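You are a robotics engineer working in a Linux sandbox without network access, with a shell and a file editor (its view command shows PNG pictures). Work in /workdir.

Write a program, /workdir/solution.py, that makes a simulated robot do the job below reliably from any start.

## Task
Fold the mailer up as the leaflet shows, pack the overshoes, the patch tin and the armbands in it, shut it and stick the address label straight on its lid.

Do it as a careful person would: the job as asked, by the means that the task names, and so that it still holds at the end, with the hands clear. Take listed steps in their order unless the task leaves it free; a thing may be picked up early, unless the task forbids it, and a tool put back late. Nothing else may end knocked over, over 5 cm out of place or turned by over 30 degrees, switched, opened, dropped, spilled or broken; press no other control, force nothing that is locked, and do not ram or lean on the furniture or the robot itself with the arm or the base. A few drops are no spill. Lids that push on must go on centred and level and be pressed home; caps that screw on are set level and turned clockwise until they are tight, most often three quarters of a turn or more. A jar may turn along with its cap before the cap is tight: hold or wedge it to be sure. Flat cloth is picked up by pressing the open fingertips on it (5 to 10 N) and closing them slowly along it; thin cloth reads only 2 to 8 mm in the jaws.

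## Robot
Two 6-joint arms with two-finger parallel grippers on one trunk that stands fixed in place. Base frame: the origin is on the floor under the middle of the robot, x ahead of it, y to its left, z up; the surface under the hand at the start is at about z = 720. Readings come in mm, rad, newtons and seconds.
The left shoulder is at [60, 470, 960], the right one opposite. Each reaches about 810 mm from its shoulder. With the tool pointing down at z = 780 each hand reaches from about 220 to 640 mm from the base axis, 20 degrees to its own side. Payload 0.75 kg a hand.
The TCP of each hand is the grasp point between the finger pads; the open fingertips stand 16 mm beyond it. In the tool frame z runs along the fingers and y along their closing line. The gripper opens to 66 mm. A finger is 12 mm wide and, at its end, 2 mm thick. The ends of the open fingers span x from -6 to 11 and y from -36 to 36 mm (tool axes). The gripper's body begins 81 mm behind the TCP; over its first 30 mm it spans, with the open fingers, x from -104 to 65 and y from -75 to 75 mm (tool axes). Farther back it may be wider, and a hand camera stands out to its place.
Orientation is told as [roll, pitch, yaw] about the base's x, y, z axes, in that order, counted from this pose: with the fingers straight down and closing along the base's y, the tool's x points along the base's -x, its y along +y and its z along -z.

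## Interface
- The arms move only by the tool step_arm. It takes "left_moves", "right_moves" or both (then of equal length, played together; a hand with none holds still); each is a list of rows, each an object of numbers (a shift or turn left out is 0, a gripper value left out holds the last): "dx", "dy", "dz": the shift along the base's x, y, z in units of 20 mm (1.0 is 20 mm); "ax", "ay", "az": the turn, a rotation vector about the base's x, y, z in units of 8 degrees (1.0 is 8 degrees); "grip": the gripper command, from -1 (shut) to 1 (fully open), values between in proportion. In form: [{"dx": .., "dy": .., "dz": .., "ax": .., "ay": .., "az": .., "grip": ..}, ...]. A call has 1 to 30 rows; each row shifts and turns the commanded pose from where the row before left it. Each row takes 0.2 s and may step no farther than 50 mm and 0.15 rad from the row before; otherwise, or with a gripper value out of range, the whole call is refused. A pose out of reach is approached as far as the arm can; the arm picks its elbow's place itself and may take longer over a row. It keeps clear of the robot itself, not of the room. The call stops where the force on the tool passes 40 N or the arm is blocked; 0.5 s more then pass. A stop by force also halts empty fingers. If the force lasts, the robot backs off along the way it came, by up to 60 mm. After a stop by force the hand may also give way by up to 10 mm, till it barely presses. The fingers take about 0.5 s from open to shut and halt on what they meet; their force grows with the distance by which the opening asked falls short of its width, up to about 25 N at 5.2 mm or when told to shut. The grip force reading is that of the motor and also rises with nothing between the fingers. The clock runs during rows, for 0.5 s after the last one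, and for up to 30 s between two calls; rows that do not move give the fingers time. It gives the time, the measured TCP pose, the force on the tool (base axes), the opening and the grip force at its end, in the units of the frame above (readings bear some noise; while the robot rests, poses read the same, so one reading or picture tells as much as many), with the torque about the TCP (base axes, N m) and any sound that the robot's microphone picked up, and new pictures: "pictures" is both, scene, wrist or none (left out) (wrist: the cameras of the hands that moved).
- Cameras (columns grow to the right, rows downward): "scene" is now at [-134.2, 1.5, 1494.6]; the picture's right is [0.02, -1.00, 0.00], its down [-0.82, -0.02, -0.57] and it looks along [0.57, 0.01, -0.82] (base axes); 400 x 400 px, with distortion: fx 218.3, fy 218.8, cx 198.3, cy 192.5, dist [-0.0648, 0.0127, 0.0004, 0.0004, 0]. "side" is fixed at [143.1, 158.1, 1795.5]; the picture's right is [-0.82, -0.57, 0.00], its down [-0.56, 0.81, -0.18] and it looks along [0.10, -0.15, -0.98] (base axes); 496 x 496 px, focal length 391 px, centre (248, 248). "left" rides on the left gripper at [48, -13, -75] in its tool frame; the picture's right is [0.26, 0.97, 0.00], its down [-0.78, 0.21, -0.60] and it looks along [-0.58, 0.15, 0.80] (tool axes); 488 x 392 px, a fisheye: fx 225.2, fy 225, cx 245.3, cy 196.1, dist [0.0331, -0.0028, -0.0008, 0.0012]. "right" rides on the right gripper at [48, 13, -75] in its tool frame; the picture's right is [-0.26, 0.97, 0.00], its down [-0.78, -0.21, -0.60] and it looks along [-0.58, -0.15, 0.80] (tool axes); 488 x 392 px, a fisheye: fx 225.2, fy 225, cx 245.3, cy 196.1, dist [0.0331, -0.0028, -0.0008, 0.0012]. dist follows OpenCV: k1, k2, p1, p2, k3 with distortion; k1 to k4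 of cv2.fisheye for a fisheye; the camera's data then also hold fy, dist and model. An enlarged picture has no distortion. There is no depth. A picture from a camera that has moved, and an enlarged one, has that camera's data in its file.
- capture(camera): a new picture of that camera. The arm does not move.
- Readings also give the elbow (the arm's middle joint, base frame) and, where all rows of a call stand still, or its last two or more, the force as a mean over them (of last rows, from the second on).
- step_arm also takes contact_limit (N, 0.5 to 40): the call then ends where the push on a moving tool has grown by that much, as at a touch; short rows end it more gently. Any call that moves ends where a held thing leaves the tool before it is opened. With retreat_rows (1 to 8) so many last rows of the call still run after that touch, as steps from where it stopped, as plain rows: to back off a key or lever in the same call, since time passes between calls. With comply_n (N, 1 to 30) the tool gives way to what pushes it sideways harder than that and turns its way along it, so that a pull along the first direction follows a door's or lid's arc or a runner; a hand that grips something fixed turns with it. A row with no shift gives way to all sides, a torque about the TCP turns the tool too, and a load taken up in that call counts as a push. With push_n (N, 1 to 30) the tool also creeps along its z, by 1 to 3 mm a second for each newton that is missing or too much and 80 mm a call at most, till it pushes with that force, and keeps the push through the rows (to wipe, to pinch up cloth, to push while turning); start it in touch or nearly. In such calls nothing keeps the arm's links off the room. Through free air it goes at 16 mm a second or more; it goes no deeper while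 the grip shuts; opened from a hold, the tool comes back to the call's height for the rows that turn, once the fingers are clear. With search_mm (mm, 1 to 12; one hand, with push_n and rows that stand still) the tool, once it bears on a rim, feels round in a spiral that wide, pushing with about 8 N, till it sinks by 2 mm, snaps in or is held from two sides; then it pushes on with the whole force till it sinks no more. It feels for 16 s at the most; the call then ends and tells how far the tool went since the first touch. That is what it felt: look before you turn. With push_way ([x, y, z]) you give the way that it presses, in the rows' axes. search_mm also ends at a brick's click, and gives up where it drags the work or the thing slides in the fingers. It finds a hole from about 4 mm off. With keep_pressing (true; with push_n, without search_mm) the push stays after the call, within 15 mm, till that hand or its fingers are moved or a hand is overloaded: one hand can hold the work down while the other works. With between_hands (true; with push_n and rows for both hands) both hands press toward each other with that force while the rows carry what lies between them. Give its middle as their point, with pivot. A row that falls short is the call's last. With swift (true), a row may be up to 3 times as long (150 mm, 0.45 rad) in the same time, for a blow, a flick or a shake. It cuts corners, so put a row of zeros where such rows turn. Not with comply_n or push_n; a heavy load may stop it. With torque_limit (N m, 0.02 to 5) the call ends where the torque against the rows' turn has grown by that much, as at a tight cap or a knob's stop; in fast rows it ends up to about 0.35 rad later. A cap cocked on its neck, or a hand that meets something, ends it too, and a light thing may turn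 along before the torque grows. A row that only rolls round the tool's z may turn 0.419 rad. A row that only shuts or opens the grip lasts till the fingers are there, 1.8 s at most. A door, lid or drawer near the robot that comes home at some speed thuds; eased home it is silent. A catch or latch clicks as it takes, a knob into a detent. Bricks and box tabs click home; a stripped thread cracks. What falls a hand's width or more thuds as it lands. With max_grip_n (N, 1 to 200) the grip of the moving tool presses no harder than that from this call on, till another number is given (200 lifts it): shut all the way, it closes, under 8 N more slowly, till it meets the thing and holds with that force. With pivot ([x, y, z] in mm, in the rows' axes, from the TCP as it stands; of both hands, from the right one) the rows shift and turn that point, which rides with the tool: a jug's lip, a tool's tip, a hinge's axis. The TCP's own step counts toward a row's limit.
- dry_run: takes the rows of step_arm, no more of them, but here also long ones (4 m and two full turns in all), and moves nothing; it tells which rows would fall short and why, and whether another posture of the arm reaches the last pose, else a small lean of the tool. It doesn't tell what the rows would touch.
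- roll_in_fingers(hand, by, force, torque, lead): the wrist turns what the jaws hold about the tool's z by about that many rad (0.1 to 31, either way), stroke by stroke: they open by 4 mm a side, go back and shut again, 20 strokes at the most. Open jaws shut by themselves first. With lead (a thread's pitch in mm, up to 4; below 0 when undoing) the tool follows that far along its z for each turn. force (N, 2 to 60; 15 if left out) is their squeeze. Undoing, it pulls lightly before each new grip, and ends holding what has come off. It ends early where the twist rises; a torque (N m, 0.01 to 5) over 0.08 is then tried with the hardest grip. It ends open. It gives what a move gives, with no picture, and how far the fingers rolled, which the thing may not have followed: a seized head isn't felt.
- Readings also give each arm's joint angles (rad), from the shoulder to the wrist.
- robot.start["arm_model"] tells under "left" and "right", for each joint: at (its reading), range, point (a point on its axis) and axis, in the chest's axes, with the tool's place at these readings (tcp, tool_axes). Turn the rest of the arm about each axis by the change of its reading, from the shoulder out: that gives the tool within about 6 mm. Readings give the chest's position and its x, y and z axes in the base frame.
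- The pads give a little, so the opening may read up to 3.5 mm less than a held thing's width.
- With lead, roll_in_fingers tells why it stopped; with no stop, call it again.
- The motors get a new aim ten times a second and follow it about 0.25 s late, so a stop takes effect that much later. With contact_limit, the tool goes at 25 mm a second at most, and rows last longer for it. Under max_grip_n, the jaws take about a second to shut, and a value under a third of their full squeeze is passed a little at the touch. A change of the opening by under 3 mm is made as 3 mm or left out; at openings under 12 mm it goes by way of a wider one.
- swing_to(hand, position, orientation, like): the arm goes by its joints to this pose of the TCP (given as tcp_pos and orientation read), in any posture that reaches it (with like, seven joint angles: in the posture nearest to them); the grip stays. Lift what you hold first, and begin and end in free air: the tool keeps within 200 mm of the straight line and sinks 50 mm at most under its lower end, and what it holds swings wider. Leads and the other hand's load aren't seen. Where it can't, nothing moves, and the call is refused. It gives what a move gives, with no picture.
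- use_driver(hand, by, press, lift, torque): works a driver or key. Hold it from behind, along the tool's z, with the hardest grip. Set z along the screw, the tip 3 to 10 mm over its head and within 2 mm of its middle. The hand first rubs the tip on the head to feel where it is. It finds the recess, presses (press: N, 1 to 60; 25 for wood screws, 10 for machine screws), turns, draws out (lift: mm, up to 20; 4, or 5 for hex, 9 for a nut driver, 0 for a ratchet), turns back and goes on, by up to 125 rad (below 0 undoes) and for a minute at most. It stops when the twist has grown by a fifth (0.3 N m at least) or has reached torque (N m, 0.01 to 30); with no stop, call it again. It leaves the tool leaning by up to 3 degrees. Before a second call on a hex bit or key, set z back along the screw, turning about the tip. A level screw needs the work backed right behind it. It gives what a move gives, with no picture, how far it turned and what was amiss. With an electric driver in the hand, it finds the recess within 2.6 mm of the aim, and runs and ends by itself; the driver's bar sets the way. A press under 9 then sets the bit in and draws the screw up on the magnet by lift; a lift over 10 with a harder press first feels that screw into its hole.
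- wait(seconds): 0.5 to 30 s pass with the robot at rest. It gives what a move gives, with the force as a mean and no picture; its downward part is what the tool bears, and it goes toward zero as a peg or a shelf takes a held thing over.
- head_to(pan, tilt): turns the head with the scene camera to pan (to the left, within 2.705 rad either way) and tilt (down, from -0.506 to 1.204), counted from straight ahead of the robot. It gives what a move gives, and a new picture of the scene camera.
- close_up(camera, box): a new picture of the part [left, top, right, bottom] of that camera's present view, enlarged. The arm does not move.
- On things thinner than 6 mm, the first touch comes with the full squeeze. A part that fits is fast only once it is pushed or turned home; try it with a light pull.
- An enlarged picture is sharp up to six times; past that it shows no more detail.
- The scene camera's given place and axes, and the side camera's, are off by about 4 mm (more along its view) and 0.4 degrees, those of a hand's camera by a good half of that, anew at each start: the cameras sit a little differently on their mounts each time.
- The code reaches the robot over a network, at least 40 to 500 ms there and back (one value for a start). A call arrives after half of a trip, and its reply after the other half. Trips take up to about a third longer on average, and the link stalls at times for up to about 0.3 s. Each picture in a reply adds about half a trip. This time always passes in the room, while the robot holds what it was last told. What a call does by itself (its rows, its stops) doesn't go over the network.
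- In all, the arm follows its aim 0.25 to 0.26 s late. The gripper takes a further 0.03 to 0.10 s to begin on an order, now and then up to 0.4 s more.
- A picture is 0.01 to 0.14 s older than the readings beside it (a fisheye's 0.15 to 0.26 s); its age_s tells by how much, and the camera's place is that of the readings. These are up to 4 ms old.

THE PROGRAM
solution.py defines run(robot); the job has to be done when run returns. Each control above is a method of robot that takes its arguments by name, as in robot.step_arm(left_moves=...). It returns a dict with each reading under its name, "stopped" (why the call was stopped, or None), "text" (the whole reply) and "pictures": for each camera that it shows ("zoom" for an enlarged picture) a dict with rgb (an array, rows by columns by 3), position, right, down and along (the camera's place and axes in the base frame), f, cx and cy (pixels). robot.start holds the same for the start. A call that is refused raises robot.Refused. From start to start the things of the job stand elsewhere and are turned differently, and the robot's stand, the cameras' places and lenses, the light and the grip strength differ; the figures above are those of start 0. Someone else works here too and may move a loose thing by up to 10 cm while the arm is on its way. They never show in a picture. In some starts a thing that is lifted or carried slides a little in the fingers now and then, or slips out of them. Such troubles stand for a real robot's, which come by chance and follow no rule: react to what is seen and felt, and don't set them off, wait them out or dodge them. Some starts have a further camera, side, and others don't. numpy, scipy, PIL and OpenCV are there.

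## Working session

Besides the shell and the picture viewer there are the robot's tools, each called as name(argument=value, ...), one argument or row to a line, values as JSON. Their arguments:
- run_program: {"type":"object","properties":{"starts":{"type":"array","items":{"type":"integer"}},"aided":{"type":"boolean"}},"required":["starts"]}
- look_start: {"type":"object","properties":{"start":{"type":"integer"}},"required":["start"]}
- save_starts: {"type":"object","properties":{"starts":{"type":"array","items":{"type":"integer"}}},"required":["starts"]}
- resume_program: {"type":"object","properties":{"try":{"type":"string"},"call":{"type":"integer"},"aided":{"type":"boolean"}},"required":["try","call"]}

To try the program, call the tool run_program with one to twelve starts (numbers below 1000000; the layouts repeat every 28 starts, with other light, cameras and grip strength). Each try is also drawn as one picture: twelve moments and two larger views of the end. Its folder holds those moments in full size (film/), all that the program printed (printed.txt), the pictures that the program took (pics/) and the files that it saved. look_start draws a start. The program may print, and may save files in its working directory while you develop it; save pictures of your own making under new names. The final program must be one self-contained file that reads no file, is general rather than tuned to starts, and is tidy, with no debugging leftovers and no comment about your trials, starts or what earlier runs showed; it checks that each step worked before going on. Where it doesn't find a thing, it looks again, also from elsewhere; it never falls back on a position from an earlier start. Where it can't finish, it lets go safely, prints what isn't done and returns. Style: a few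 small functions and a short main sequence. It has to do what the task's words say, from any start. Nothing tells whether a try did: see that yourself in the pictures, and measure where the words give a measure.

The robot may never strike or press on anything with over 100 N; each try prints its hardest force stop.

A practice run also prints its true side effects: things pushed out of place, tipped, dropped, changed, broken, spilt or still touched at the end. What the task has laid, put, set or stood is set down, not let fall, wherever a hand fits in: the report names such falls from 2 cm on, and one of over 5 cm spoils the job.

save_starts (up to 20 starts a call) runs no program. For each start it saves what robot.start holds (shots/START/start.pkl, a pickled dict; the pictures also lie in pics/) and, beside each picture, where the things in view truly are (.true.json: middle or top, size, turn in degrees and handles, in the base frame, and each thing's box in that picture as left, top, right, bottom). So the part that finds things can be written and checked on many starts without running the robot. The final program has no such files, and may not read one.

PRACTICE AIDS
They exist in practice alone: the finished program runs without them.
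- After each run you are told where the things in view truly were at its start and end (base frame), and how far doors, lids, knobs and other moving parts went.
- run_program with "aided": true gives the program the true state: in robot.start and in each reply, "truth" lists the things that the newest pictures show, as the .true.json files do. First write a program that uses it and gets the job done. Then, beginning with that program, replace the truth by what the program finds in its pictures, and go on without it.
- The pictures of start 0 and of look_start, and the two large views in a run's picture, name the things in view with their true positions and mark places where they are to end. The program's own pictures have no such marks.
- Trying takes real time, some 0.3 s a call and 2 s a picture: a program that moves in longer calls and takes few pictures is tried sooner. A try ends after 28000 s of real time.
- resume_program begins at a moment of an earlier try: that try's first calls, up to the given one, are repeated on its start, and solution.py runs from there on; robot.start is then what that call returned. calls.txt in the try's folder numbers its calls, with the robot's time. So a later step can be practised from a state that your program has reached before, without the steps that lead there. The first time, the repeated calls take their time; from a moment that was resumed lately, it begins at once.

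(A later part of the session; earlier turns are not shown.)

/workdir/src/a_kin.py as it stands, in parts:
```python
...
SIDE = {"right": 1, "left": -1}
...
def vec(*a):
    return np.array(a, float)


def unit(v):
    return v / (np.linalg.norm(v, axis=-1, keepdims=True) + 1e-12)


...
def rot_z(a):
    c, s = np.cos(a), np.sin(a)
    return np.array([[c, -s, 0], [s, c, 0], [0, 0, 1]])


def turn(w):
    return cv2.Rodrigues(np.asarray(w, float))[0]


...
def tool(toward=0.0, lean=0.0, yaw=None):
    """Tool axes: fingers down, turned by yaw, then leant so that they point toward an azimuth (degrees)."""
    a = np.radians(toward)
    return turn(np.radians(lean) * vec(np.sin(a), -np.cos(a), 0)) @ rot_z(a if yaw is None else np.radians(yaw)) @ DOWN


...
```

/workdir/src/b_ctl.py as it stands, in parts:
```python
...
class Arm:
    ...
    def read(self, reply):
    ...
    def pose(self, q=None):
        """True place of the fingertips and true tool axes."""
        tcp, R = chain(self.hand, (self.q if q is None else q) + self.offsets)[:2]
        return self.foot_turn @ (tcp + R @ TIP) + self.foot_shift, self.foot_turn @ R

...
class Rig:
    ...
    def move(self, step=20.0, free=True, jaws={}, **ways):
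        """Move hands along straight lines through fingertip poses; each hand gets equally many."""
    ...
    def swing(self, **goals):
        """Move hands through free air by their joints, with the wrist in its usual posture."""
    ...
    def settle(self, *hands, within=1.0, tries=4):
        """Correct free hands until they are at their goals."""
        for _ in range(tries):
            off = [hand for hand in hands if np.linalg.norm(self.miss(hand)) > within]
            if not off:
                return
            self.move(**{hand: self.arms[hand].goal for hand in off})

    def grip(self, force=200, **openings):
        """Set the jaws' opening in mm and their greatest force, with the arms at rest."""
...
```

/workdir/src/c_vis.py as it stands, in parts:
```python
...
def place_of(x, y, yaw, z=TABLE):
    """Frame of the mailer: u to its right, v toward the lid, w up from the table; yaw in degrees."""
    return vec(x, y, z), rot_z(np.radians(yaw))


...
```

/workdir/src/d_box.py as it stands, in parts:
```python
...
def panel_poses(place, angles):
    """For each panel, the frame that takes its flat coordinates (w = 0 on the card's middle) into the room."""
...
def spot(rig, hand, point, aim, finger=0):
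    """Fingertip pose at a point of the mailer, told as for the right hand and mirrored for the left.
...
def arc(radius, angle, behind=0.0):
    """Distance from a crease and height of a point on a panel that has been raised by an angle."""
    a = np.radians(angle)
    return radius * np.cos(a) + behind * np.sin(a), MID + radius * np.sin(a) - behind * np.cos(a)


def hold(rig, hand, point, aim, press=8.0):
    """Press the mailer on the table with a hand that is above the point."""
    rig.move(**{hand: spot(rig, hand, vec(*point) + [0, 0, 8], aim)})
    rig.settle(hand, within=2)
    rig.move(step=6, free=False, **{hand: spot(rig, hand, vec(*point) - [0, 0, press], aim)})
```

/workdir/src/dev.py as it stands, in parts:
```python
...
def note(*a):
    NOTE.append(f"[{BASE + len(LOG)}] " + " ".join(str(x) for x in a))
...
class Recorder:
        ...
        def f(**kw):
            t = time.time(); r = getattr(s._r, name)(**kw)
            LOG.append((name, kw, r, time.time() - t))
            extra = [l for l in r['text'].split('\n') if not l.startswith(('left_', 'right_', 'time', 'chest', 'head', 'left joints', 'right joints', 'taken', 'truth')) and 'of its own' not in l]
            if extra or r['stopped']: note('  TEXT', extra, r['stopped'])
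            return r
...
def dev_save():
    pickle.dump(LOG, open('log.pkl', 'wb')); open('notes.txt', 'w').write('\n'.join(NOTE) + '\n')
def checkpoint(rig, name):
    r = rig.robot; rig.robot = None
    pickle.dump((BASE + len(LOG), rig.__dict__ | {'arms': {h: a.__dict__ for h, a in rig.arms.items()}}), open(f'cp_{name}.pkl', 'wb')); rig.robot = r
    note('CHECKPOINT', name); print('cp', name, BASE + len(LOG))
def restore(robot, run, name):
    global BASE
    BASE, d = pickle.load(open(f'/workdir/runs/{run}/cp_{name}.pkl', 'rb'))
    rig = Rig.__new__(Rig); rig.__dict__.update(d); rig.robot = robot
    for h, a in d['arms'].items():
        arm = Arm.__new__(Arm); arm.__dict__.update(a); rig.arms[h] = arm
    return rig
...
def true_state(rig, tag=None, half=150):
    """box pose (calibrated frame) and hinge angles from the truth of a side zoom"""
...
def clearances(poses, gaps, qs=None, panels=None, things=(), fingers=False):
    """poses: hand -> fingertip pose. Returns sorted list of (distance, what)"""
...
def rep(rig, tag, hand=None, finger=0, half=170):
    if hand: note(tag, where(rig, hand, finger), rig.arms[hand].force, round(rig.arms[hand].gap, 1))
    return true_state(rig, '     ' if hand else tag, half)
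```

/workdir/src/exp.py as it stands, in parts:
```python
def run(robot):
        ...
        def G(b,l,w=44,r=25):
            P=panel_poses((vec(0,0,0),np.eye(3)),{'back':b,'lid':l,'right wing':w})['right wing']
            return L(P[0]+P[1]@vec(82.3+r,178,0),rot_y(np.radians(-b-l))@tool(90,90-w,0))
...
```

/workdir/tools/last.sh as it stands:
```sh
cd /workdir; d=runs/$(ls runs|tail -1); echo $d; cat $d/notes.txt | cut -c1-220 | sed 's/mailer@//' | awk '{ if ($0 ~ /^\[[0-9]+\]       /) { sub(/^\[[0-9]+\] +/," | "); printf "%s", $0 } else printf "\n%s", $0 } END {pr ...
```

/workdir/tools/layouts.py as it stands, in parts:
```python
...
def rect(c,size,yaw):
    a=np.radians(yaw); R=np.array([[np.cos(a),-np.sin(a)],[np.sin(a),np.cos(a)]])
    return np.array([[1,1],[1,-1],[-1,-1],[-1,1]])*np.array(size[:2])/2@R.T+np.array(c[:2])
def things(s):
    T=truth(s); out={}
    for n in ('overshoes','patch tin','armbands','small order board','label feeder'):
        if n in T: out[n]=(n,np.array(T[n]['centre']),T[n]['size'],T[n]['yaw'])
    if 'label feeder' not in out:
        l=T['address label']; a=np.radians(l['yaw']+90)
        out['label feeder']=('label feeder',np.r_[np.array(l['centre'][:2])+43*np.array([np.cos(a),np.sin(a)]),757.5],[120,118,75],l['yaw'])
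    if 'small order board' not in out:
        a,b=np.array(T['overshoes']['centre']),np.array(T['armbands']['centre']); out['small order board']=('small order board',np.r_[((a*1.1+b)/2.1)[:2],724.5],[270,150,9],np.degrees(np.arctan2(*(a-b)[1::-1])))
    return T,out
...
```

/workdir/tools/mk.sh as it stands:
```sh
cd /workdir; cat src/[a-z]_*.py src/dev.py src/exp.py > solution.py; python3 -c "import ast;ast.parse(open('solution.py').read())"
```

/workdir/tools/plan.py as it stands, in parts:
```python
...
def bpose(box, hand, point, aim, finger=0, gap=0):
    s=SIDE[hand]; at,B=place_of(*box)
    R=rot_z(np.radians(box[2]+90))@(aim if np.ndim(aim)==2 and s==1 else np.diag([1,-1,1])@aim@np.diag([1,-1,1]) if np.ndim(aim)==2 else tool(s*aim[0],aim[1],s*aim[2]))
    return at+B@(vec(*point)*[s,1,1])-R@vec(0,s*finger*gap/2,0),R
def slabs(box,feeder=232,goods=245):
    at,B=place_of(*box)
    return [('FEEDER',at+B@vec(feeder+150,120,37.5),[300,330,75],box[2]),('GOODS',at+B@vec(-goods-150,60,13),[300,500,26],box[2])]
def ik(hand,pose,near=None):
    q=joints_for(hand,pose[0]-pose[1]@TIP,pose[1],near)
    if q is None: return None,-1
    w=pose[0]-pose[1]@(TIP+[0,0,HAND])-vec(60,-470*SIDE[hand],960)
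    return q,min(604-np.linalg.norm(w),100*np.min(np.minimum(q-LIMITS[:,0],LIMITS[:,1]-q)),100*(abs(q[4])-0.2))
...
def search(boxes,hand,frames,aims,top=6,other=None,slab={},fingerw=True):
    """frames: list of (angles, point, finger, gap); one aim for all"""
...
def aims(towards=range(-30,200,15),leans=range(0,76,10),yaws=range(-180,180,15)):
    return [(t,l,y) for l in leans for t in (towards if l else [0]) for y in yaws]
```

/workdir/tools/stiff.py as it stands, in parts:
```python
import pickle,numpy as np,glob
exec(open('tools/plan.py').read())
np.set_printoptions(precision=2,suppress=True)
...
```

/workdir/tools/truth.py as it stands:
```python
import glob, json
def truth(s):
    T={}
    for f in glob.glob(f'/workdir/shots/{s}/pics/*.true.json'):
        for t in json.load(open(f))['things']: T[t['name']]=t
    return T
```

```bash
cd /workdir; cat >> tools/plan.py <<'E'
def on_panel(name,angles,u,v,w=0):
    P=panel_poses((vec(0,0,0),np.eye(3)),angles)[name]; return P[0]+P[1]@vec(u,v,w),P[1]
def pr(tag,res): print(tag,[(float(a),b,c) for a,b,c in res])
E
python3 - <<'E'
exec(open('tools/plan.py').read())
boxes=[(310,-100,-90),(310,0,-90),(310,90,-90)]
for pitch in (0,-20,20):
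 for b,w in ((0,44),(30,40),(60,30),(80,25),(100,25)):
  p,P=on_panel('right wing',{'back':b,'right wing':w},107,178)
  R=P@rot_z(np.radians(pitch))@tool(90,90,0)
  out=[]
  for box in boxes:
    poses={'left':bpose(box,'left',p,R),'right':bpose(box,'right',(30,30,5),(40,38,100))}
    iks={h:ik(h,x) for h,x in poses.items()}
    c=clearances(poses,{'left':0,'right':0},{h:v[0] for h,v in iks.items()},panel_poses(place_of(*box),{'back':b,'left wing':w}),slabs(box))
    out.append((round(iks['left'][1]),None if iks['left'][0] is None else iks['left'][0][3:].round(1).tolist(),round(c[0][0]),c[0][1].replace('right','R').replace('left','L')))
  print(pitch,b,out)
boxes=[(372,-100,-90),(372,90,-90)]
for b in (48,70,90,120,150,170):
  for u in (72,40,0):
    p,_=on_panel('back',{'back':b},u,54+(66 if b<90 else 50),-5)
    pr(f'{b} {u}',search(boxes,'left',[({'back':b,'left wing':20},p,0,0)],aims(range(60,200,20),range(10,81,10),range(-180,180,30)),top=3,fingerw=False))
E
```

```text
0 0 [(-12, [2.0, 1.2, -1.7], -48, 'L rail-table'), (-3, [1.9, 1.4, -1.8], -48, 'L rail-table'), (1, [1.7, 1.5, -1.9], -48, 'L rail-table')]
0 30 [(-27, [2.3, 1.6, -1.7], -88, 'L wrist-table'), (-16, [2.2, 1.9, -1.8], -88, 'L wrist-table'), (-12, [2.0, 2.0, -1.9], -88, 'L wrist-table')]
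0 60 [(-51, [2.8, 1.9, -1.5], -125, 'L wrist-table'), (-30, [2.6, 2.3, -1.6], -125, 'L wrist-table'), (-25, [2.4, 2.4, -1.7], -125, 'L wrist-table')]
0 80 [(-1, None, -129, 'L wrist-table'), (-39, [3.0, 2.4, -1.4], -129, 'L wrist-table'), (-51, [2.8, 2.7, -1.4], -129, 'L wrist-table')]
0 100 [(-1, None, -133, 'L wrist-table'), (-51, [-3.0, 2.5, -1.3], -133, 'L wrist-table'), (-67, [-2.7, 2.9, -0.9], -133, 'L wrist-table')]
-20 0 [(-20, [2.5, 1.4, -2.0], -86, 'L wrist-table'), (-12, [2.3, 1.6, -2.0], -86, 'L wrist-table'), (-9, [2.1, 1.7, -2.1], -86, 'L wrist-table')]
-20 30 [(-34, [2.8, 1.7, -1.8], -122, 'L wrist-table'), (-23, [2.6, 2.0, -1.8], -122, 'L wrist-table'), (-19, [2.4, 2.1, -1.9], -122, 'L wrist-table')]
-20 60 [(-48, [-3.1, 1.9, -1.5], -128, 'L wrist-table'), (-29, [3.1, 2.3, -1.4], -128, 'L wrist-table'), (-32, [3.0, 2.5, -1.4], -128, 'L wrist-table')]
-20 80 [(-1, None, -128, 'L wrist-table'), (-33, [-2.8, 2.4, -1.1], -128, 'L wrist-table'), (-46, [-2.7, 2.6, -0.8], -128, 'L wrist-table')]
-20 100 [(-1, None, -124, 'L wrist-table'), (-40, [-2.4, 2.5, -0.9], -124, 'L wrist-table'), (-47, [-2.0, 2.7, -0.3], -124, 'L wrist-table')]
20 0 [(-15, [1.5, 1.2, -1.3], -25, 'L rail-table'), (0, [1.5, 1.3, -1.5], -25, 'L rail-table'), (6, [1.3, 1.4, -1.6], -25, 'L rail-table')]
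20 30 [(-25, [1.9, 1.6, -1.5], -37, 'L wrist-table'), (-11, [1.8, 1.7, -1.7], -37, 'L wrist-table'), (-5, [1.6, 1.9, -1.8], -37, 'L wrist-table')]
20 60 [(-1, None, -99, 'L wrist-table'), (-28, [2.2, 2.2, -1.7], -99, 'L wrist-table'), (-20, [1.9, 2.3, -1.8], -99, 'L wrist-table')]
20 80 [(-1, None, -117, 'L wrist-table'), (-40, [2.5, 2.4, -1.6], -117, 'L wrist-table'), (-42, [2.2, 2.6, -1.8], -117, 'L wrist-table')]
20 100 [(-1, None, -130, 'L wrist-table'), (-55, [2.8, 2.5, -1.6], -130, 'L wrist-table'), (-66, [2.5, 2.9, -1.8], -130, 'L wrist-table')]
48 72 [(18.7, (60, 60, -60), 'GOODS0'), (18.7, (60, 60, -30), 'ik0'), (18.6, (60, 20, -60), 'ik0')]
48 40 [(14.0, (60, 30, -90), 'panel1'), (12.6, (60, 30, 0), 'panel0'), (11.4, (60, 60, -60), 'ik0')]
48 0 [(6.3, (60, 40, -90), 'ik1'), (6.3, (60, 40, 0), 'panel0'), (6.0, (60, 40, 60), 'panel0')]
70 72 [(24.6, (60, 70, 30), 'panel0'), (21.4, (60, 70, 0), 'panel0'), (20.8, (60, 70, -30), 'panel0')]
70 40 [(11.0, (60, 70, -30), 'panel0'), (8.5, (60, 60, -30), 'panel1'), (6.0, (60, 80, 30), 'panel0')]
70 0 [(-1.0, (60, 80, -30), 'panel0'), (-7.1, (60, 70, -30), 'panel0'), (-7.2, (60, 70, -60), 'panel0')]
90 72 [(17.2, (100, 70, 90), 'ik0'), (12.8, (80, 70, 60), 'panel0'), (12.5, (100, 60, -180), 'panel0')]
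90 40 [(4.8, (100, 70, -180), 'panel0'), (1.6, (60, 70, 0), 'panel0'), (0.4, (100, 60, -180), 'panel0')]
90 0 [(-9.4, (100, 50, 0), 'panel0'), (-10.4, (60, 30, -180), 'panel1'), (-10.9, (60, 70, 0), 'panel0')]
120 72 [(26.9, (100, 50, -150), 'panel0'), (23.8, (100, 60, -150), 'panel0'), (23.7, (100, 60, -180), 'panel0')]
120 40 [(8.7, (120, 40, -120), 'ik0'), (8.0, (120, 40, 150), 'ik0'), (7.9, (120, 40, -90), 'ik0')]
120 0 [(-3.7, (100, 40, -30), 'panel0'), (-3.9, (100, 30, -30), 'panel0'), (-5.6, (100, 50, -30), 'panel1')]
150 72 [(34.7, (100, 40, -150), 'ik0'), (34.3, (100, 40, 120), 'ik0'), (33.9, (100, 30, -120), 'ik0')]
150 40 [(27.7, (100, 40, -120), 'ik0'), (27.4, (100, 40, 120), 'ik0'), (27.3, (100, 40, -90), 'ik0')]
150 0 [(19.8, (80, 30, 90), 'panel0'), (19.5, (80, 30, -30), 'panel0'), (17.4, (80, 30, -60), 'panel0')]
170 72 [(32.5, (100, 40, -150), 'ik0'), (32.0, (100, 30, -120), 'ik0'), (31.8, (100, 40, 90), 'ik0')]
170 40 [(26.0, (100, 40, -150), 'ik0'), (25.2, (100, 40, 120), 'panel0'), (25.0, (100, 40, 90), 'ik0')]
170 0 [(19.6, (80, 40, 30), 'ik0'), (19.5, (80, 40, 60), 'ik0'), (19.4, (80, 40, 0), 'ik0')]
```

```bash
cd /workdir; python3 - <<'E'
p='tools/plan.py'; s=open(p).read()
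s=s.replace("return P[0]+P[1]@vec(u,v,w),P[1]","B=rot_z(-np.pi/2); return P[0]+P[1]@vec(u,v,w),B@P[1]@B.T")
s+='''
def show(tag,boxes,angles,**hands):
    """angles are for the true left/right names"""
    out=[]
    for box in boxes:
        poses={h:bpose(box,h,*a) for h,a in hands.items()}; gaps={h:(a[3] if len(a)>3 else 0) for h,a in hands.items()}
        iks={h:ik(h,x) for h,x in poses.items()}
        c=clearances(poses,gaps,{h:v[0] for h,v in iks.items()},panel_poses(place_of(*box),angles),slabs(box))
        out.append(' '.join(f"{h[0]}{v[1]:.0f}"+('' if v[0] is None else '('+','.join(f'{x:.1f}' for x in v[0][3:])+')') for h,v in iks.items())+f" {c[0][0]:.0f} "+c[0][1].replace('right','R').replace('left','L'))
    print(tag,' | '.join(out))
'''
open(p,'w').write(s)
E
python3 - <<'E'
exec(open('tools/plan.py').read())
boxes=[(310,-100,-90),(310,90,-90)]
for pitch in (0,20):
 for b,w in ((0,44),(30,35),(60,20),(100,10)):
  p,P=on_panel('right wing',{'back':b,'right wing':w},107,178)
  show(f'{pitch} {b}',boxes,{'back':b,'left wing':w},left=(p,P@rot_z(np.radians(pitch))@tool(90,90,0)),right=((30,30,5),(40,38,100)))
boxes=[(372,-100,-90),(372,90,-90)]
for b in (48,70,90):
  for u,r in ((72,66),(50,66),(60,110)):
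    p,P=on_panel('back',{'back':b},u,54+r,-5)
    n=P[:,2]
    A=[a for a in aims(range(90,200,10),range(40,91,10),range(-180,180,30)) if tool(*a)[:,2]@n>-0.3]
    pr(f'{b} {u} {r}',search(boxes,'left',[({'back':b,'left wing':20},p,0,0)],A,top=3,fingerw=False))
E
```

```text
0 0 l18(1.1,0.7,-0.1) r15(-2.6,0.3,1.8) 20 L rail-GOODS | l40(1.2,0.8,-0.6) r15(-1.0,0.4,0.3) 20 L rail-GOODS
0 30 l32(2.1,0.5,-1.4) r15(-2.6,0.3,1.8) 29 R rail-deck | l61(1.9,0.8,-1.7) r15(-1.0,0.4,0.3) 29 R rail-deck
0 60 l46(2.5,1.0,-2.3) r15(-2.6,0.3,1.8) 29 R rail-deck | l57(2.1,1.3,-2.4) r15(-1.0,0.4,0.3) 29 R rail-deck
0 100 l-9(2.5,1.3,-3.1) r15(-2.6,0.3,1.8) 0 R rail-lid | l8(2.0,1.6,3.0) r15(-1.0,0.4,0.3) 0 R rail-lid
20 0 l-1 r15(-2.6,0.3,1.8) 20 L rail-GOODS | l19(0.9,1.3,-0.3) r15(-1.0,0.4,0.3) 20 L rail-GOODS
20 30 l35(1.2,0.8,-0.6) r15(-2.6,0.3,1.8) 29 R rail-deck | l56(1.2,0.9,-1.0) r15(-1.0,0.4,0.3) 29 R rail-deck
20 60 l49(1.8,0.7,-1.8) r15(-2.6,0.3,1.8) 29 R rail-deck | l72(1.6,1.0,-2.0) r15(-1.0,0.4,0.3) 29 R rail-deck
20 100 l2(2.5,0.8,-3.0) r15(-2.6,0.3,1.8) 0 R rail-lid | l-8(2.1,1.2,-3.1) r15(-1.0,0.4,0.3) 0 R rail-lid
48 72 66 [(15.0, (90, 70, 90), 'ik0'), (13.6, (90, 70, 60), 'table0'), (9.7, (90, 70, 30), 'table0')]
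48 50 66 [(-1.6, (90, 70, 30), 'panel0'), (-1.6, (90, 70, 60), 'panel0'), (-2.4, (90, 70, -180), 'panel0')]
48 60 110 [(12.6, (90, 70, -180), 'panel1'), (12.6, (90, 70, -150), 'panel1'), (12.6, (90, 70, 60), 'panel1')]
70 72 66 [(16.5, (90, 70, 60), 'panel0'), (16.4, (90, 70, 90), 'panel0'), (15.2, (100, 70, 120), 'ik0')]
70 50 66 [(1.5, (90, 80, -150), 'table0'), (1.5, (90, 80, -30), 'table0'), (0.9, (100, 70, 120), 'panel0')]
70 60 110 [(17.1, (100, 50, -150), 'panel0'), (17.1, (100, 50, 120), 'panel0'), (16.2, (100, 70, -180), 'panel0')]
90 72 66 [(21.6, (100, 70, -180), 'ik0'), (21.2, (100, 70, 90), 'ik0'), (19.9, (90, 70, 150), 'panel0')]
90 50 66 [(13.0, (100, 70, -180), 'panel0'), (8.0, (100, 80, -180), 'table0'), (7.8, (100, 80, 120), 'panel0')]
90 60 110 [(25.5, (110, 50, -120), 'panel1'), (25.4, (110, 60, -150), 'ik0'), (24.9, (110, 60, -120), 'ik0')]
```

```bash
cd /workdir; python3 - <<'E'
import sys; sys.path.insert(0,'tools')
from layouts import *
for s in range(28):
    T,o=things(s)
    def span(n,x0,x1):
        P=rect(*o[n][1:]); Q=np.vstack([np.linspace(a,b,60) for a,b in zip(P,np.roll(P,-1,0))]); Q=Q[(Q[:,0]>x0)&(Q[:,0]<x1)]
        return (Q[:,1].min(),Q[:,1].max()) if len(Q) else (700,-700)
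    m=T['mailer']; f=o['label feeder']; lf=[k for k in T if 'leaflet' in k or 'MAILER' in k]
    r=[(int(span('label feeder',xc-55,xc+55)[1]+235),int(span('small order board',xc-55,xc+55)[0]-235)) for xc in (300,372)]
    print(s,np.array(m['centre'][:2],int),int(m['yaw']),'yc range',r,'feeder',f[1][:2].astype(int),int(f[3]),'board',o['small order board'][1][:2].astype(int))
E
```

```text
0 [258   2] -108 yc range [(-62, 111), (-62, -18)] feeder [ 381 -373] -108 board [428 362]
1 [307  70] -112 yc range [(-465, 465), (62, 212)] feeder [ 494 -220] -79 board [509 504]
2 [314 -65] -97 yc range [(-465, 175), (-102, 81)] feeder [ 439 -397] -89 board [481 368]
3 [294 -15] -81 yc range [(-129, -45), (-110, -81)] feeder [ 381 -428] -125 board [425 306]
4 [330 117] -96 yc range [(15, 160), (15, 153)] feeder [ 366 -290] -102 board [471 460]
5 [306 122] -89 yc range [(-465, 129), (92, 136)] feeder [ 450 -201] -87 board [402 462]
6 [319  95] -63 yc range [(57, 175), (67, 126)] feeder [ 390 -233] -82 board [407 511]
7 [360 132] -77 yc range [(-465, 465), (81, 209)] feeder [ 421 -214] -87 board [511 495]
8 [328  90] -106 yc range [(-84, 181), (-15, 128)] feeder [ 414 -325] -109 board [478 417]
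9 [333  29] -91 yc range [(-19, 30), (32, 25)] feeder [ 405 -283] -118 board [408 406]
10 [272 -42] -80 yc range [(-75, 16), (-54, -25)] feeder [ 411 -356] -74 board [468 341]
11 [282  44] -62 yc range [(-465, 33), (-1, 33)] feeder [ 449 -292] -61 board [451 374]
12 [267  29] -75 yc range [(46, 465), (56, 60)] feeder [ 388 -244] -82 board [454 428]
13 [285  41] -93 yc range [(-32, 34), (9, 20)] feeder [ 417 -299] -60 board [322 351]
14 [302  36] -95 yc range [(-38, 66), (-38, 45)] feeder [ 377 -353] -117 board [437 418]
15 [268 -32] -112 yc range [(-110, 80), (-110, 32)] feeder [ 358 -427] -121 board [404 372]
16 [269 -24] -122 yc range [(-66, -7), (-58, -7)] feeder [ 401 -356] -84 board [430 361]
17 [283 107] -68 yc range [(27, 239), (48, 197)] feeder [ 417 -251] -73 board [446 507]
18 [314 136] -84 yc range [(-465, 465), (-42, 196)] feeder [ 502 -244] -111 board [520 480]
19 [250  48] -95 yc range [(35, 151), (33, 145)] feeder [ 352 -273] -105 board [422 455]
20 [303 -63] -109 yc range [(-230, 25), (-141, -65)] feeder [ 435 -459] -129 board [484 305]
21 [ 319 -119] -103 yc range [(-465, 60), (-119, 1)] feeder [ 495 -390] -68 board [447 316]
22 [331  53] -96 yc range [(-465, 140), (20, 81)] feeder [ 479 -255] -100 board [459 384]
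23 [251  26] -105 yc range [(22, 161), (39, 82)] feeder [ 408 -261] -77 board [410 469]
24 [281   0] -87 yc range [(-21, 143), (0, 105)] feeder [ 389 -315] -118 board [486 394]
25 [279 100] -53 yc range [(4, 147), (64, 157)] feeder [ 423 -250] -51 board [344 473]
26 [273  14] -62 yc range [(-465, 79), (-59, 90)] feeder [ 433 -361] -97 board [383 416]
27 [290 170] -113 yc range [(39, 211), (75, 214)] feeder [ 434 -222] -63 board [390 528]
```

```bash
cd /workdir; python3 - <<'E'
p='src/d_box.py'; s=open(p).read()
s=s[:s.index("def hold(")]
s+='''def on_panel(name, angles, u, v, w=0.0):
    """Point of a right-hand panel in the mailer's frame, and the panel's turn in the axes of an aim."""
    p, R = panel_poses(place_of(0, 0, 0, 0), angles)[name]
    return p + R @ vec(u, v, w), rot_z(-np.pi / 2) @ R @ rot_z(np.pi / 2)


def outward(rig, hand):
    """Level direction from a hand's shoulder to its fingertips."""
    return unit((rig.arms[hand].goal[0] - vec(60, -470 * SIDE[hand], 0)) * [1, 1, 0])


def shifted(pose, by):
    return pose[0] + by, pose[1]


def hold(rig, hand, u, v, aim, press=12.0):
    """Press the mailer on the table. A pressing arm creeps outward, so it is aimed a little inward."""
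    touch = 3 + 5 * np.sin(np.radians(aim[1]))
    rig.move(**{hand: [spot(rig, hand, (u, v, touch + z), aim) for z in (35, 5)]})
    down = shifted(spot(rig, hand, (u, v, touch - press), aim), -0.3 * press * outward(rig, hand))
    rig.move(step=6, free=False, **{hand: down})


def lift(rig, hand, height=40.0):
    """Raise a hand straight up from where it is."""
    rig.move(step=10, **{hand: shifted(rig.arms[hand].pose(), vec(0, 0, height))})


def pry(rig, hand, point, radius, aim, finger, upto=60, push=18.0):
    """Raise a flat panel by pushing on its edge. point(d, z) lies d from the crease at height z."""
    def at(d, z):
        return spot(rig, hand, point(d, z), aim, finger)
    rig.move(**{hand: [at(radius + 8, 30), at(radius + 8, 7)]})
    rig.settle(hand, within=2)
    rig.move(step=5, free=False, **{hand: [at(radius + 8, -3), at(radius - push, -2)]})
    rig.move(step=4, free=False, **{hand: [at(*arc(radius - push, angle, 1)) for angle in range(10, upto + 1, 10)]})
'''
open(p,'w').write(s)
E
cat >> src/dev.py <<'E'
def look(rig, tag='look'):
    rig.angles = true_state(rig, tag, 200)
E
cat > src/e_fold.py <<'E'
# ---------------------------------------------------------------- folding

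def raise_back_wall(rig):
    """Pry the lid's left wing up, take it in the jaws and stand the back wall up by it."""
    def left(*args):
        return spot(rig, "left", *args)

    def wing(back, fold, depth=25):
        p, R = on_panel("right wing", {"back": back, "right wing": fold}, 82.3 + depth, 178)
        return left(p, R @ rot_z(np.radians(back / 10)) @ tool(90, 90, 0))

    rig.grip(left=66, right=0)
    rig.swing(right=spot(rig, "right", (30, 180, 45), (70, 33, 70)), left=left((145, 180, 70), (90, 12, 0), -1))
    hold(rig, "right", 30, 180, (70, 33, 70))
    look(rig)
    pry(rig, "left", lambda d, z: (82.3 + d, 180, z), 53.3, (90, 12, 0), -1)
    rep(rig,'pried','left',-1)
    rig.move(left=[left((135, 180, 45), (90, 25, 0), -1), left((152, 180, 15), (90, 55, 0), -1)])
    look(rig)
    rig.move(left=left((148, 178, 4), (90, 55, 0), -1))
    rig.move(step=8, free=False, left=left((104, 178, 3), (90, 55, 0), -1))
    lift(rig, "right")
    hold(rig, "right", 10, -5, (55, 24, 55))
    look(rig)
    rig.move(step=5, free=False, jaws={"left": 14}, left=wing(0, 44))
    rig.grip(left=0)
    rep(rig,'grasp','left')
    checkpoint(rig,'grasp')
    for b,w in ((30,36),(60,24),(80,18),(98,15)):
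        rig.move(step=10, free=False, left=[wing(b-10, w+3),wing(b, w)]); rep(rig,b,'left')
    rig.move(step=10, free=False, left=[wing(80, 15), wing(60, 15), wing(45, 15)]); rep(rig,'back','left')
    rig.grip(left=25)
    rig.move(left=wing(45, 15, 80))
    look(rig)
    checkpoint(rig,'raised')
E
cat > src/exp.py <<'E'
def run(robot):
    robot=Recorder(robot); rig=restore(robot,'008_start9','cal')
    try:
        true_state(rig,half=600);true_state(rig)
        raise_back_wall(rig)
    except Exception: traceback.print_exc()
    finally: dev_save()
E
sh tools/mk.sh
```

```text
(no output)
```

resume_program(
  try="008_start9",
  call=51,
  aided=true,
)

```text
start 9: the program ran to its end; ended at 123 s after 29 calls; force stops 0; side effects: mailer is still touched; mailer left dust is still touched; picture: runs/020_start9/film.png
truly, at the start (base frame, mm): mailer middle [333.0, 29.0, 721.0], turned -91.0 degrees; overshoes middle [394.0, 490.0, 737.0], turned 93.0 degrees; mailer inside top [337.0, 29.0, 723.0], turned -91.0 degrees; patch tin middle [415.0, 392.0, 737.0], turned 9.0 degrees; armbands middle [418.0, 314.0, 737.0], turned 14.0 degrees; address label middle [368.0, -263.0, 795.0], turned -118.0 degrees; mailer front wall middle [247.0, 30.0, 721.0], turned to 0.0 degrees (shut 90.0, open 0.0); mailer right front ear middle [247.0, -83.0, 721.0], turned to -0.0 degrees (shut 90.0, open 0.0); small order board middle [408.0, 406.0, 724.0], turned 9.0 degrees; mailer right outer wall middle [331.0, -96.0, 721.0], turned to -0.0 degrees (shut 90.0, open 0.0); mailer back wall middle [418.0, 29.0, 721.0], turned to -0.0 degrees (shut 90.0, open 0.0); mailer left front ear middle [250.0, 144.0, 721.0], turned to -0.0 degrees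 (shut 90.0, open 0.0); mailer left outer wall middle [334.0, 154.0, 721.0], turned to -0.0 degrees (shut 90.0, open 0.0); mailer right wall top middle [331.0, -130.0, 721.0], turned to 0.0 degrees (shut 90.0, open 0.0); mailer right back ear middle [416.0, -85.0, 721.0], turned to 0.0 degrees (shut 90.0, open 0.0); mailer left wall top middle [334.0, 189.0, 721.0], turned to 0.0 degrees (shut 90.0, open 0.0)
truly, at the end (base frame, mm): mailer middle [330.0, 35.0, 722.0], turned -89.0 degrees; overshoes middle [393.0, 492.0, 737.0], turned 93.0 degrees; mailer inside top [334.0, 35.0, 724.0], turned -89.0 degrees; patch tin middle [414.0, 394.0, 737.0], turned 9.0 degrees; armbands middle [416.0, 315.0, 737.0], turned 14.0 degrees; address label middle [368.0, -263.0, 795.0], turned -118.0 degrees; mailer left lid wing middle [398.0, 141.0, 838.0], turned to 17.4 degrees (shut 90.0, open 0.0); mailer back wall middle [391.0, 36.0, 755.0], turned to 77.1 degrees (shut 90.0, open 0.0); mailer front wall middle [245.0, 34.0, 722.0], turned to 1.3 degrees (shut 90.0, open 0.0); mailer left back ear middle [389.0, 150.0, 753.0], turned to 0.1 degrees (shut 90.0, open 0.0); mailer right outer wall middle [332.0, -90.0, 723.0], turned to 0.1 degrees (shut 90.0, open 0.0); mailer lid middle [406.0, 37.0, 837.0], turned to 1.9 degrees (shut 90.0, open 0.0); mailer right back ear middle [392.0, -77.0, 753.0], turned to 0.2 degrees (shut 90.0, open 0.0); mailer right front ear middle [248.0, -80.0, 722.0], turned to 0.3 degrees (shut 90.0, open 0.0); mailer tuck flap middle [421.0, 37.0, 916.0], turned to -1.2 degrees (shut 90.0, open 0.0); mailer left outer wall middle [328.0, 160.0, 723.0], turned to 0.1 degrees (shut 90.0, open 0.0)
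truly, parts that move: mailer front wall turns from 90 (shut) to 0 (open) degrees: 0 at the start, 0 to 1.3 on the way, 1.3 at the end; mailer right front ear turns from 90 (shut) to 0 (open) degrees: -0 at the start, -0 to 0.3 on the way, 0.3 at the end; mailer right outer wall turns from 90 (shut) to 0 (open) degrees: -0 at the start, -0 to 0.2 on the way, 0.1 at the end; mailer back wall turns from 90 (shut) to 0 (open) degrees: -0 at the start, -0 to 77.1 on the way, 77.1 at the end; mailer left front ear turns from 90 (shut) to 0 (open) degrees: -0 at the start, -0 to -0 on the way, -0 at the end; mailer left outer wall turns from 90 (shut) to 0 (open) degrees: -0 at the start, -0 to 0.1 on the way, 0.1 at the end; mailer right wall top turns from 90 (shut) to 0 (open) degrees: 0 at the start, 0 to 0 on the way, 0 at the end; mailer right back ear turns from 90 (shut) to 0 (open) degrees: 0 at the start, 0 to 0.2 on the way, 0.2 at the end
cp grasp 74
Traceback (most recent call last):
  File "solution.py", line 833, in run
    raise_back_wall(rig)
    ~~~~~~~~~~~~~~~^^^^^
  File "solution.py", line 688, in raise_back_wall
    rig.move(step=10, free=False, left=[wing(b-10, w+3),wing(b, w)]); rep(rig,b,'left')
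    ~~~~~~~~^^^^^^^^^^^^^^^^^^^^^^^^^^^^^^^^^^^^^^^^^^^^^^^^^^^^^^^^
  File "solution.py", line 229, in move
    then = {hand: self.arms[hand].joints(between(w[k - 1], w[k], later), now[hand]) for hand, w in ways.items()}
                  ~~~~~~~~~~~~~~~~~~~~~~^^^^^^^^^^^^^^^^^^^^^^^^^^^^^^^^^^^^^^^^^^^
  File "solution.py", line 141, in joints
    raise Trouble(f"the {self.hand} hand cannot reach {pose[0].round()}")
<run_path>.Trouble: the left hand cannot reach [369. 144. 845.]
```

```bash
sh /workdir/tools/last.sh
```

```text
runs/020_start9

[52]  [333.0, 29.0, 721.0],-91.0,0
[52] true_off [-2.9  2.   0.5]
[53]  [333.0, 29.0, 721.0],-91.0,0
[58] look [334.0, 31.0, 722.0],-91.0,0
[61]   CLEARANCE {'right d405-left rail': 5}
[62] pried [126.1 188.9  25. ] [-18.2  24.7   5.4] 66.1 | Lliwi=29 [337.0, 32.0, 722.0],-92.0,0
[65] look Lliwi=10 [337.0, 32.0, 722.0],-92.0,0
[71] look Lliwi=16 bawa=1 [334.0, 31.0, 721.0],-93.0,0
[73] grasp [ 99.4 177.2  17.4] [ 5.4 -2.5 -2.1] 2.0 | Lliwi=44 [335.0, 32.0, 721.0],-92.0,0
[74] CHECKPOINT grasp
[75] 30 [102.  153.1  71.7] [ 14.   -7.3 -14.8] 1.7 | Lliwi=36 bawa=28 li=2 tufl=-1 [333.0, 33.0, 722.0],-91.0,0
[77] 60 [104.7 106.2 111.8] [ 11.5  -5.7 -16.3] 1.7 | Lliwi=24 bawa=58 li=1 tufl=-1 [332.0, 34.0, 722.0],-90.0,0
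[79] 80 [104.9  68.1 124.7] [ 10.1  -5.7 -14.9] 1.7 | Lliwi=17 bawa=77 frwa=1 li=2 tufl=-1 [330.0, 35.0, 722.0],-89.0,1
```

```bash
cd /workdir; python3 - <<'E'
exec(open('tools/plan.py').read())
boxes=[(300,-50,-90),(320,60,-90)]
for b,w,pitch in ((50,40,20),(50,40,35),(100,30,30),(100,30,50),(100,45,30),(100,45,50),(100,45,70),(100,60,50),(110,40,60)):
  p,P=on_panel('right wing',{'back':b,'right wing':w},107,178)
  show(f'{b} {w} {pitch}',boxes,{'back':b,'left wing':w},left=(p,P@rot_z(np.radians(pitch))@tool(90,90,0)),right=((10,-10,5),(60,26,60)))
E
```

```text
50 40 20 l20(1.6,0.4,-1.3) r-9(-0.1,0.1,0.1) 7 R rail-deck | l38(1.6,0.6,-1.5) r20(-0.1,0.4,0.2) 27 R rail-deck
50 40 35 l44(0.9,0.6,-0.6) r-9(-0.1,0.1,0.1) 7 R rail-deck | l54(1.0,0.7,-0.9) r20(-0.1,0.4,0.2) 27 R rail-deck
100 30 30 l0(-3.0,0.7,2.9) r-9(-0.1,0.1,0.1) 0 R d405-flap | l-0(2.8,0.9,3.1) r20(-0.1,0.4,0.2) 0 R d405-flap
100 30 50 l-4(-2.2,0.2,2.2) r-9(-0.1,0.1,0.1) 0 R d405-flap | l-9(2.9,0.2,-3.1) r20(-0.1,0.4,0.2) 0 R d405-flap
100 45 30 l31(-2.5,0.8,2.7) r-9(-0.1,0.1,0.1) 0 R d405-flap | l10(-2.9,1.0,3.0) r20(-0.1,0.4,0.2) 0 R d405-flap
100 45 50 l18(-1.7,0.4,2.0) r-9(-0.1,0.1,0.1) 0 R d405-flap | l14(-2.5,0.3,2.5) r20(-0.1,0.4,0.2) 0 R d405-flap
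100 45 70 l37(-0.5,0.6,0.7) r-9(-0.1,0.1,0.1) 0 R d405-flap | l18(-0.5,0.4,0.6) r20(-0.1,0.4,0.2) 0 R d405-flap
100 60 50 l40(-1.5,0.6,2.0) r-9(-0.1,0.1,0.1) 0 R d405-flap | l31(-1.9,0.5,2.3) r20(-0.1,0.4,0.2) 0 R d405-flap
110 40 60 l27(-1.5,0.5,1.7) r-9(-0.1,0.1,0.1) 0 R d405-flap | l19(-2.1,0.4,2.1) r20(-0.1,0.4,0.2) 0 R d405-flap
```

```bash
cd /workdir; python3 - <<'E'
exec(open('tools/plan.py').read())
boxes=[(300,-50,-90),(300,60,-90),(330,30,-90)]
for pt in ((20,-25,6),(50,-25,6),(50,0,6)):
  pr(f'A {pt}',search(boxes,'right',[({},pt,0,0),({'back':90,'right wing':0},pt,0,0),({'back':112},pt,0,0)],aims(range(-30,120,15),range(20,55,5)),top=4))
boxes=[(372,-80,-90),(372,90,-90)]
for pt in ((165,-42,6),(152,-45,6),(180,-40,6)):
  pr(f'B {pt}',search(boxes,'right',[({'back':b},pt,0,0) for b in (90,105,120,135,150,172)],aims(range(-60,120,15),range(10,50,8)),top=4,slab={'feeder':232}))
E
```

```text
A (20, -25, 6) [(-2.8, (75, 45, -135), 'deck0'), (-2.8, (75, 50, -150), 'table0'), (-3.6, (75, 45, -150), 'panel2'), (-4.2, (75, 50, -30), 'panel2')]
A (50, -25, 6) [(-0.3, (75, 50, -15), 'panel8'), (-2.7, (75, 45, -150), 'panel2'), (-2.8, (75, 45, -135), 'deck0'), (-2.8, (75, 50, -150), 'table0')]
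A (50, 0, 6) [(-3.4, (0, 35, -90), 'panel2'), (-3.4, (0, 35, 90), 'panel2'), (-3.4, (-30, 40, 105), 'panel2'), (-3.6, (45, 45, -45), 'deck0')]
B (165, -42, 6) [(17.9, (15, 34, 15), 'panel2'), (13.0, (30, 42, 90), 'deck0'), (12.5, (15, 34, -30), 'panel3'), (12.2, (15, 34, 30), 'panel2')]
B (152, -45, 6) [(13.0, (30, 42, 15), 'FEEDER0'), (12.5, (30, 34, -90), 'ik10'), (12.4, (30, 34, -15), 'ik10'), (12.4, (30, 34, 0), 'ik10')]
B (180, -40, 6) [(16.5, (15, 34, 30), 'panel2'), (16.3, (15, 34, -30), 'panel3'), (15.5, (15, 34, -15), 'panel3'), (15.4, (15, 34, 45), 'panel8')]
```

```bash
cd /workdir; python3 - <<'E'
exec(open('tools/plan.py').read())
boxes=[(290,-50,-90),(290,60,-90),(330,30,-90)]
pt=(20,-5,6)
pr(f'A {pt}',search(boxes,'right',[({},pt,0,0),({'back':85},pt,0,0)],aims(range(0,150,15),range(0,45,5)),top=5))
boxes=[(372,-80,-90),(372,90,-90)]
for b,u,r,aim in ((27,150,135,(90,64,90)),(27,62,135,(90,64,90)),(50,60,110,(95,68,95)),(70,55,95,(105,65,110)),(90,55,90,(110,58,120)),(120,55,80,(105,48,120)),(150,50,60,(100,40,120)),(172,40,50,(100,35,120))):
  p,P=on_panel('back',{'back':b},u,54+r,-5)
  show(f'B{b}',boxes,{'back':b,'left wing':20},left=(p,aim),right=((165,-42,5),(15,34,15)))
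for yaw in (-122,-53,-90):
  show(f'drag{yaw}',[(250,-20,yaw),(360,130,yaw),(320,-119,yaw),(290,170,yaw)],{},left=((125,-20,5),(90,20,90)),right=((125,-20,5),(90,20,90)))
E
```

```text
A (20, -5, 6) [(8.3, (15, 10, 90), 'deck0'), (8.2, (15, 10, -90), 'deck0'), (7.7, (0, 10, -90), 'deck0'), (7.7, (0, 10, 90), 'deck0'), (7.6, (0, 10, -60), 'panel1')]
B27 l17(1.4,1.0,-2.1) r19(-2.3,0.4,2.9) 13 L fish-GOODS | l28(1.3,1.2,-2.3) r29(-1.2,0.5,2.0) 13 L fish-GOODS
B27 l1(1.3,0.9,-1.8) r19(-2.3,0.4,2.9) 17 L fish-L wing | l24(1.4,1.1,-2.2) r29(-1.2,0.5,2.0) 17 L fish-L wing
B50 l15(1.5,1.0,-2.0) r19(-2.3,0.4,2.9) 14 L rail-L wing | l34(1.4,1.2,-2.3) r29(-1.2,0.5,2.0) 14 L rail-L wing
B70 l17(1.3,1.1,-2.1) r19(-2.3,0.4,2.9) 9 L rail-L wing | l39(1.3,1.2,-2.4) r29(-1.2,0.5,2.0) 9 L rail-L wing
B90 l25(1.2,1.1,-2.1) r19(-2.3,0.4,2.9) 14 L rail-L wing | l48(1.2,1.2,-2.4) r29(-1.2,0.5,2.0) 14 L rail-L wing
B120 l39(1.1,0.8,-2.1) r19(-2.3,0.4,2.9) 19 R d405-R wing | l54(1.2,0.9,-2.5) r29(-1.2,0.5,2.0) 19 R d405-R wing
B150 l37(1.0,0.7,-2.0) r19(-2.3,0.4,2.9) 22 R rail-R wing | l51(1.2,0.7,-2.5) r29(-1.2,0.5,2.0) 22 R rail-R wing
B172 l29(0.8,0.7,-1.8) r19(-2.3,0.4,2.9) 25 R rail-FEEDER | l44(1.1,0.6,-2.4) r29(-1.2,0.5,2.0) 25 R rail-FEEDER
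drag-122 l46(0.6,0.7,-1.7) r-7(-1.0,0.1,1.3) -17 R stalk-deck | l57(0.5,0.8,-2.1) r30(-0.1,0.5,0.3) 2 R rail-deck | l26(0.4,1.0,-1.5) r-11(2.9,0.1,-3.0) -17 R rail-deck | l45(0.6,0.6,-2.3) r38(-0.2,0.6,0.5) -17 R stalk-deck
drag-53 l6(-0.7,0.3,1.1) r49(0.6,0.7,-1.9) -17 L stalk-deck | l-15(2.7,0.1,-2.8) r2(0.4,1.2,-1.5) -7 L rail-deck | l28(-0.3,0.5,0.6) r58(0.5,0.8,-2.1) -17 L stalk-deck | l-5(-3.0,0.2,3.1) r10(0.4,1.1,-1.4) -17 L stalk-deck
drag-90 l5(0.7,0.3,-1.2) r3(1.0,0.2,-1.6) -17 L rail-deck | l21(0.9,0.4,-1.9) r40(0.3,0.6,-0.9) 16 R fish-FEEDER | l32(0.4,0.5,-0.8) r14(1.0,0.3,-2.0) 16 R fish-FEEDER | l12(1.3,0.3,-2.4) r38(0.3,0.6,-0.6) 13 L rail-deck
```

```bash
cd /workdir; python3 - <<'E'
p='src/d_box.py'; s=open(p).read()
old=s[s.index("def outward("):s.index("def lift(")]
new='''def outward(hand, point):
    """Level vector from a hand's shoulder to a point."""
    return (point - vec(60, -470 * SIDE[hand], 0)) * [1, 1, 0]


def shifted(pose, by):
    return pose[0] + by, pose[1]


def within_reach(hand, pose):
    """The pose, leant away from the shoulder just as far as the arm's length asks."""
    out = outward(hand, pose[0] - 216 * pose[1][:, 2])
    lean = np.arcsin(np.clip((np.linalg.norm(out) - 570) / 216, 0, 0.7))
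    return pose[0], turn(lean * unit(np.cross(out, [0, 0, 1]))) @ pose[1]


def pressing(hand, pose, depth):
    """Where to aim so as to press down at a pose; a pressing arm creeps outward."""
    return shifted(pose, -depth * (vec(0, 0, 1) + 0.3 * unit(outward(hand, pose[0]))))


def touching(rig, hand, u, v, aim):
    """Pose of shut fingertips that rest on the flat card."""
    p, R = within_reach(hand, spot(rig, hand, (u, v, 3), aim))
    return p + [0, 0, 5 * abs(R[2, 0]) + 2.5 * abs(R[2, 1])], R


def press(rig, depth=12.0, **poses):
    """Come down on these poses from above and press."""
    rig.move(**{hand: [shifted(pose, vec(0, 0, z)) for z in (35, 5)] for hand, pose in poses.items()})
    rig.move(step=6, free=False, **{hand: pressing(hand, pose, depth) for hand, pose in poses.items()})


def hold(rig, hand, u, v, aim, depth=12.0):
    press(rig, depth, **{hand: touching(rig, hand, u, v, aim)})


def drag(rig, goal, points):
    """Slide the mailer to a place with the shut fingertips of both hands, set on these points of it."""
    def tips(place):
        at, B = place_of(*place)
        return {hand: within_reach(hand, (at + B @ vec(*points[hand], 4), tool(0, 0, -90 * s))) for hand, s in SIDE.items()}

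    rig.grip(left=0, right=0)
    start = tips(rig.blank)
    rig.swing(**{hand: shifted(pose, vec(0, 0, 60)) for hand, pose in start.items()})
    press(rig, 9, **start)
    first = {hand: rig.arms[hand].pose()[0] - start[hand][0] for hand in SIDE}
    way = [tips(place) for place in np.linspace(rig.blank, goal, 5)[1:]]
    rig.move(step=8, free=False, **{hand: [pressing(hand, w[hand], 9) for w in way] for hand in SIDE})
    for _ in range(2):
        lag = {hand: (way[-1][hand][0] + first[hand] - rig.arms[hand].pose()[0]) * [1, 1, 0] for hand in SIDE}
        note('lag', lag)
        if max(np.linalg.norm(d) for d in lag.values()) > 3:
            rig.move(step=5, free=False, **{hand: shifted(rig.arms[hand].goal, lag[hand]) for hand in SIDE})
    rig.move(step=10, **{hand: [shifted(rig.arms[hand].pose(), vec(0, 0, z)) for z in (3, 60)] for hand in SIDE})
    rig.blank = np.array(goal, float)


'''
s=s.replace(old,new); open(p,'w').write(s)
p='src/e_fold.py'; s=open(p).read()
s=s.replace('hold(rig, "right", 10, -5, (55, 24, 55))','rig.swing(right=shifted(touching(rig, "right", 20, -5, (0, 10, -90)), vec(0, 0, 50)))\n    hold(rig, "right", 20, -5, (0, 10, -90))')
s=s[:s.index("    checkpoint(rig,'grasp')")]+'''    rig.move(step=10, free=False, left=[wing(b, 44 - b / 3) for b in (10, 20, 30, 40, 50, 60, 70, 82, 65, 50, 35)])
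    rig.grip(left=25)
    rig.move(left=wing(35, 30, 85))
    lift(rig, "right")


def crease_back_wall(rig):
    """Push the raised back wall over until it lies on the base, so that it will stand upright."""
    def behind(angle, u, radius, aim):
        return spot(rig, "left", on_panel("back", {"back": angle}, u, 54 + radius, -5)[0], aim)

    rig.grip(left=0, right=0)
    low = rig.angles["back"] - 4
    rig.swing(right=shifted(touching(rig, "right", 165, -42, (15, 34, 15)), vec(0, 0, 50)),
              left=shifted(behind(low, 165, 135, (90, 64, 90)), vec(0, 0, 30)))
    hold(rig, "right", 165, -42, (15, 34, 15), 16)
    look(rig)
    rig.move(step=10, left=[behind(low, u, 135, (90, 64, 90)) for u in (150, 62)]); rep(rig,'under','left')
    checkpoint(rig,'under')
    way = ((50, 60, 110, (95, 68, 95)), (70, 55, 95, (105, 65, 110)), (90, 55, 90, (110, 58, 120)), (105, 55, 85, (108, 53, 120)),
           (120, 55, 78, (105, 48, 120)), (135, 52, 68, (102, 44, 120)), (150, 50, 58, (100, 40, 120)), (165, 45, 52, (100, 37, 120)),
           (185, 40, 50, (100, 35, 120)))
    for w in way:
        rig.move(step=10, free=False, left=behind(*w)); rep(rig,w[0],'left')
    rig.move(step=15, left=[behind(*w) for w in way[-2:1:-1]] + [behind(70, 160, 90, way[2][3])])
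    lift(rig, "right")
'''
open(p,'w').write(s)
s=open('src/d_box.py').read()
s=s.replace('''def pry(rig, hand, point, radius, aim, finger, upto=60, push=18.0):''','''def pry(rig, hand, point, radius, aim, finger, upto=40, push=16.0):''')
s=s.replace("[at(*arc(radius - push, angle, 1)) for angle in range(10, upto + 1, 10)]","[at(*(vec(*arc(radius, angle, 2)) - [push, 0])) for angle in range(8, upto + 1, 8)]")
open('src/d_box.py','w').write(s)
E
cat > src/exp.py <<'E'
def run(robot):
    robot=Recorder(robot); rig=restore(robot,'008_start9','cal')
    try:
        true_state(rig,half=600);true_state(rig)
        raise_back_wall(rig); look(rig); checkpoint(rig,'raised')
        drag(rig,(372,30,-90),{'left':(-125,-20),'right':(125,-20)}); look(rig); checkpoint(rig,'dragged')
        crease_back_wall(rig); look(rig); checkpoint(rig,'back')
    except Exception: traceback.print_exc()
    finally: dev_save()
E
sh tools/mk.sh
```

```text
(no output)
```

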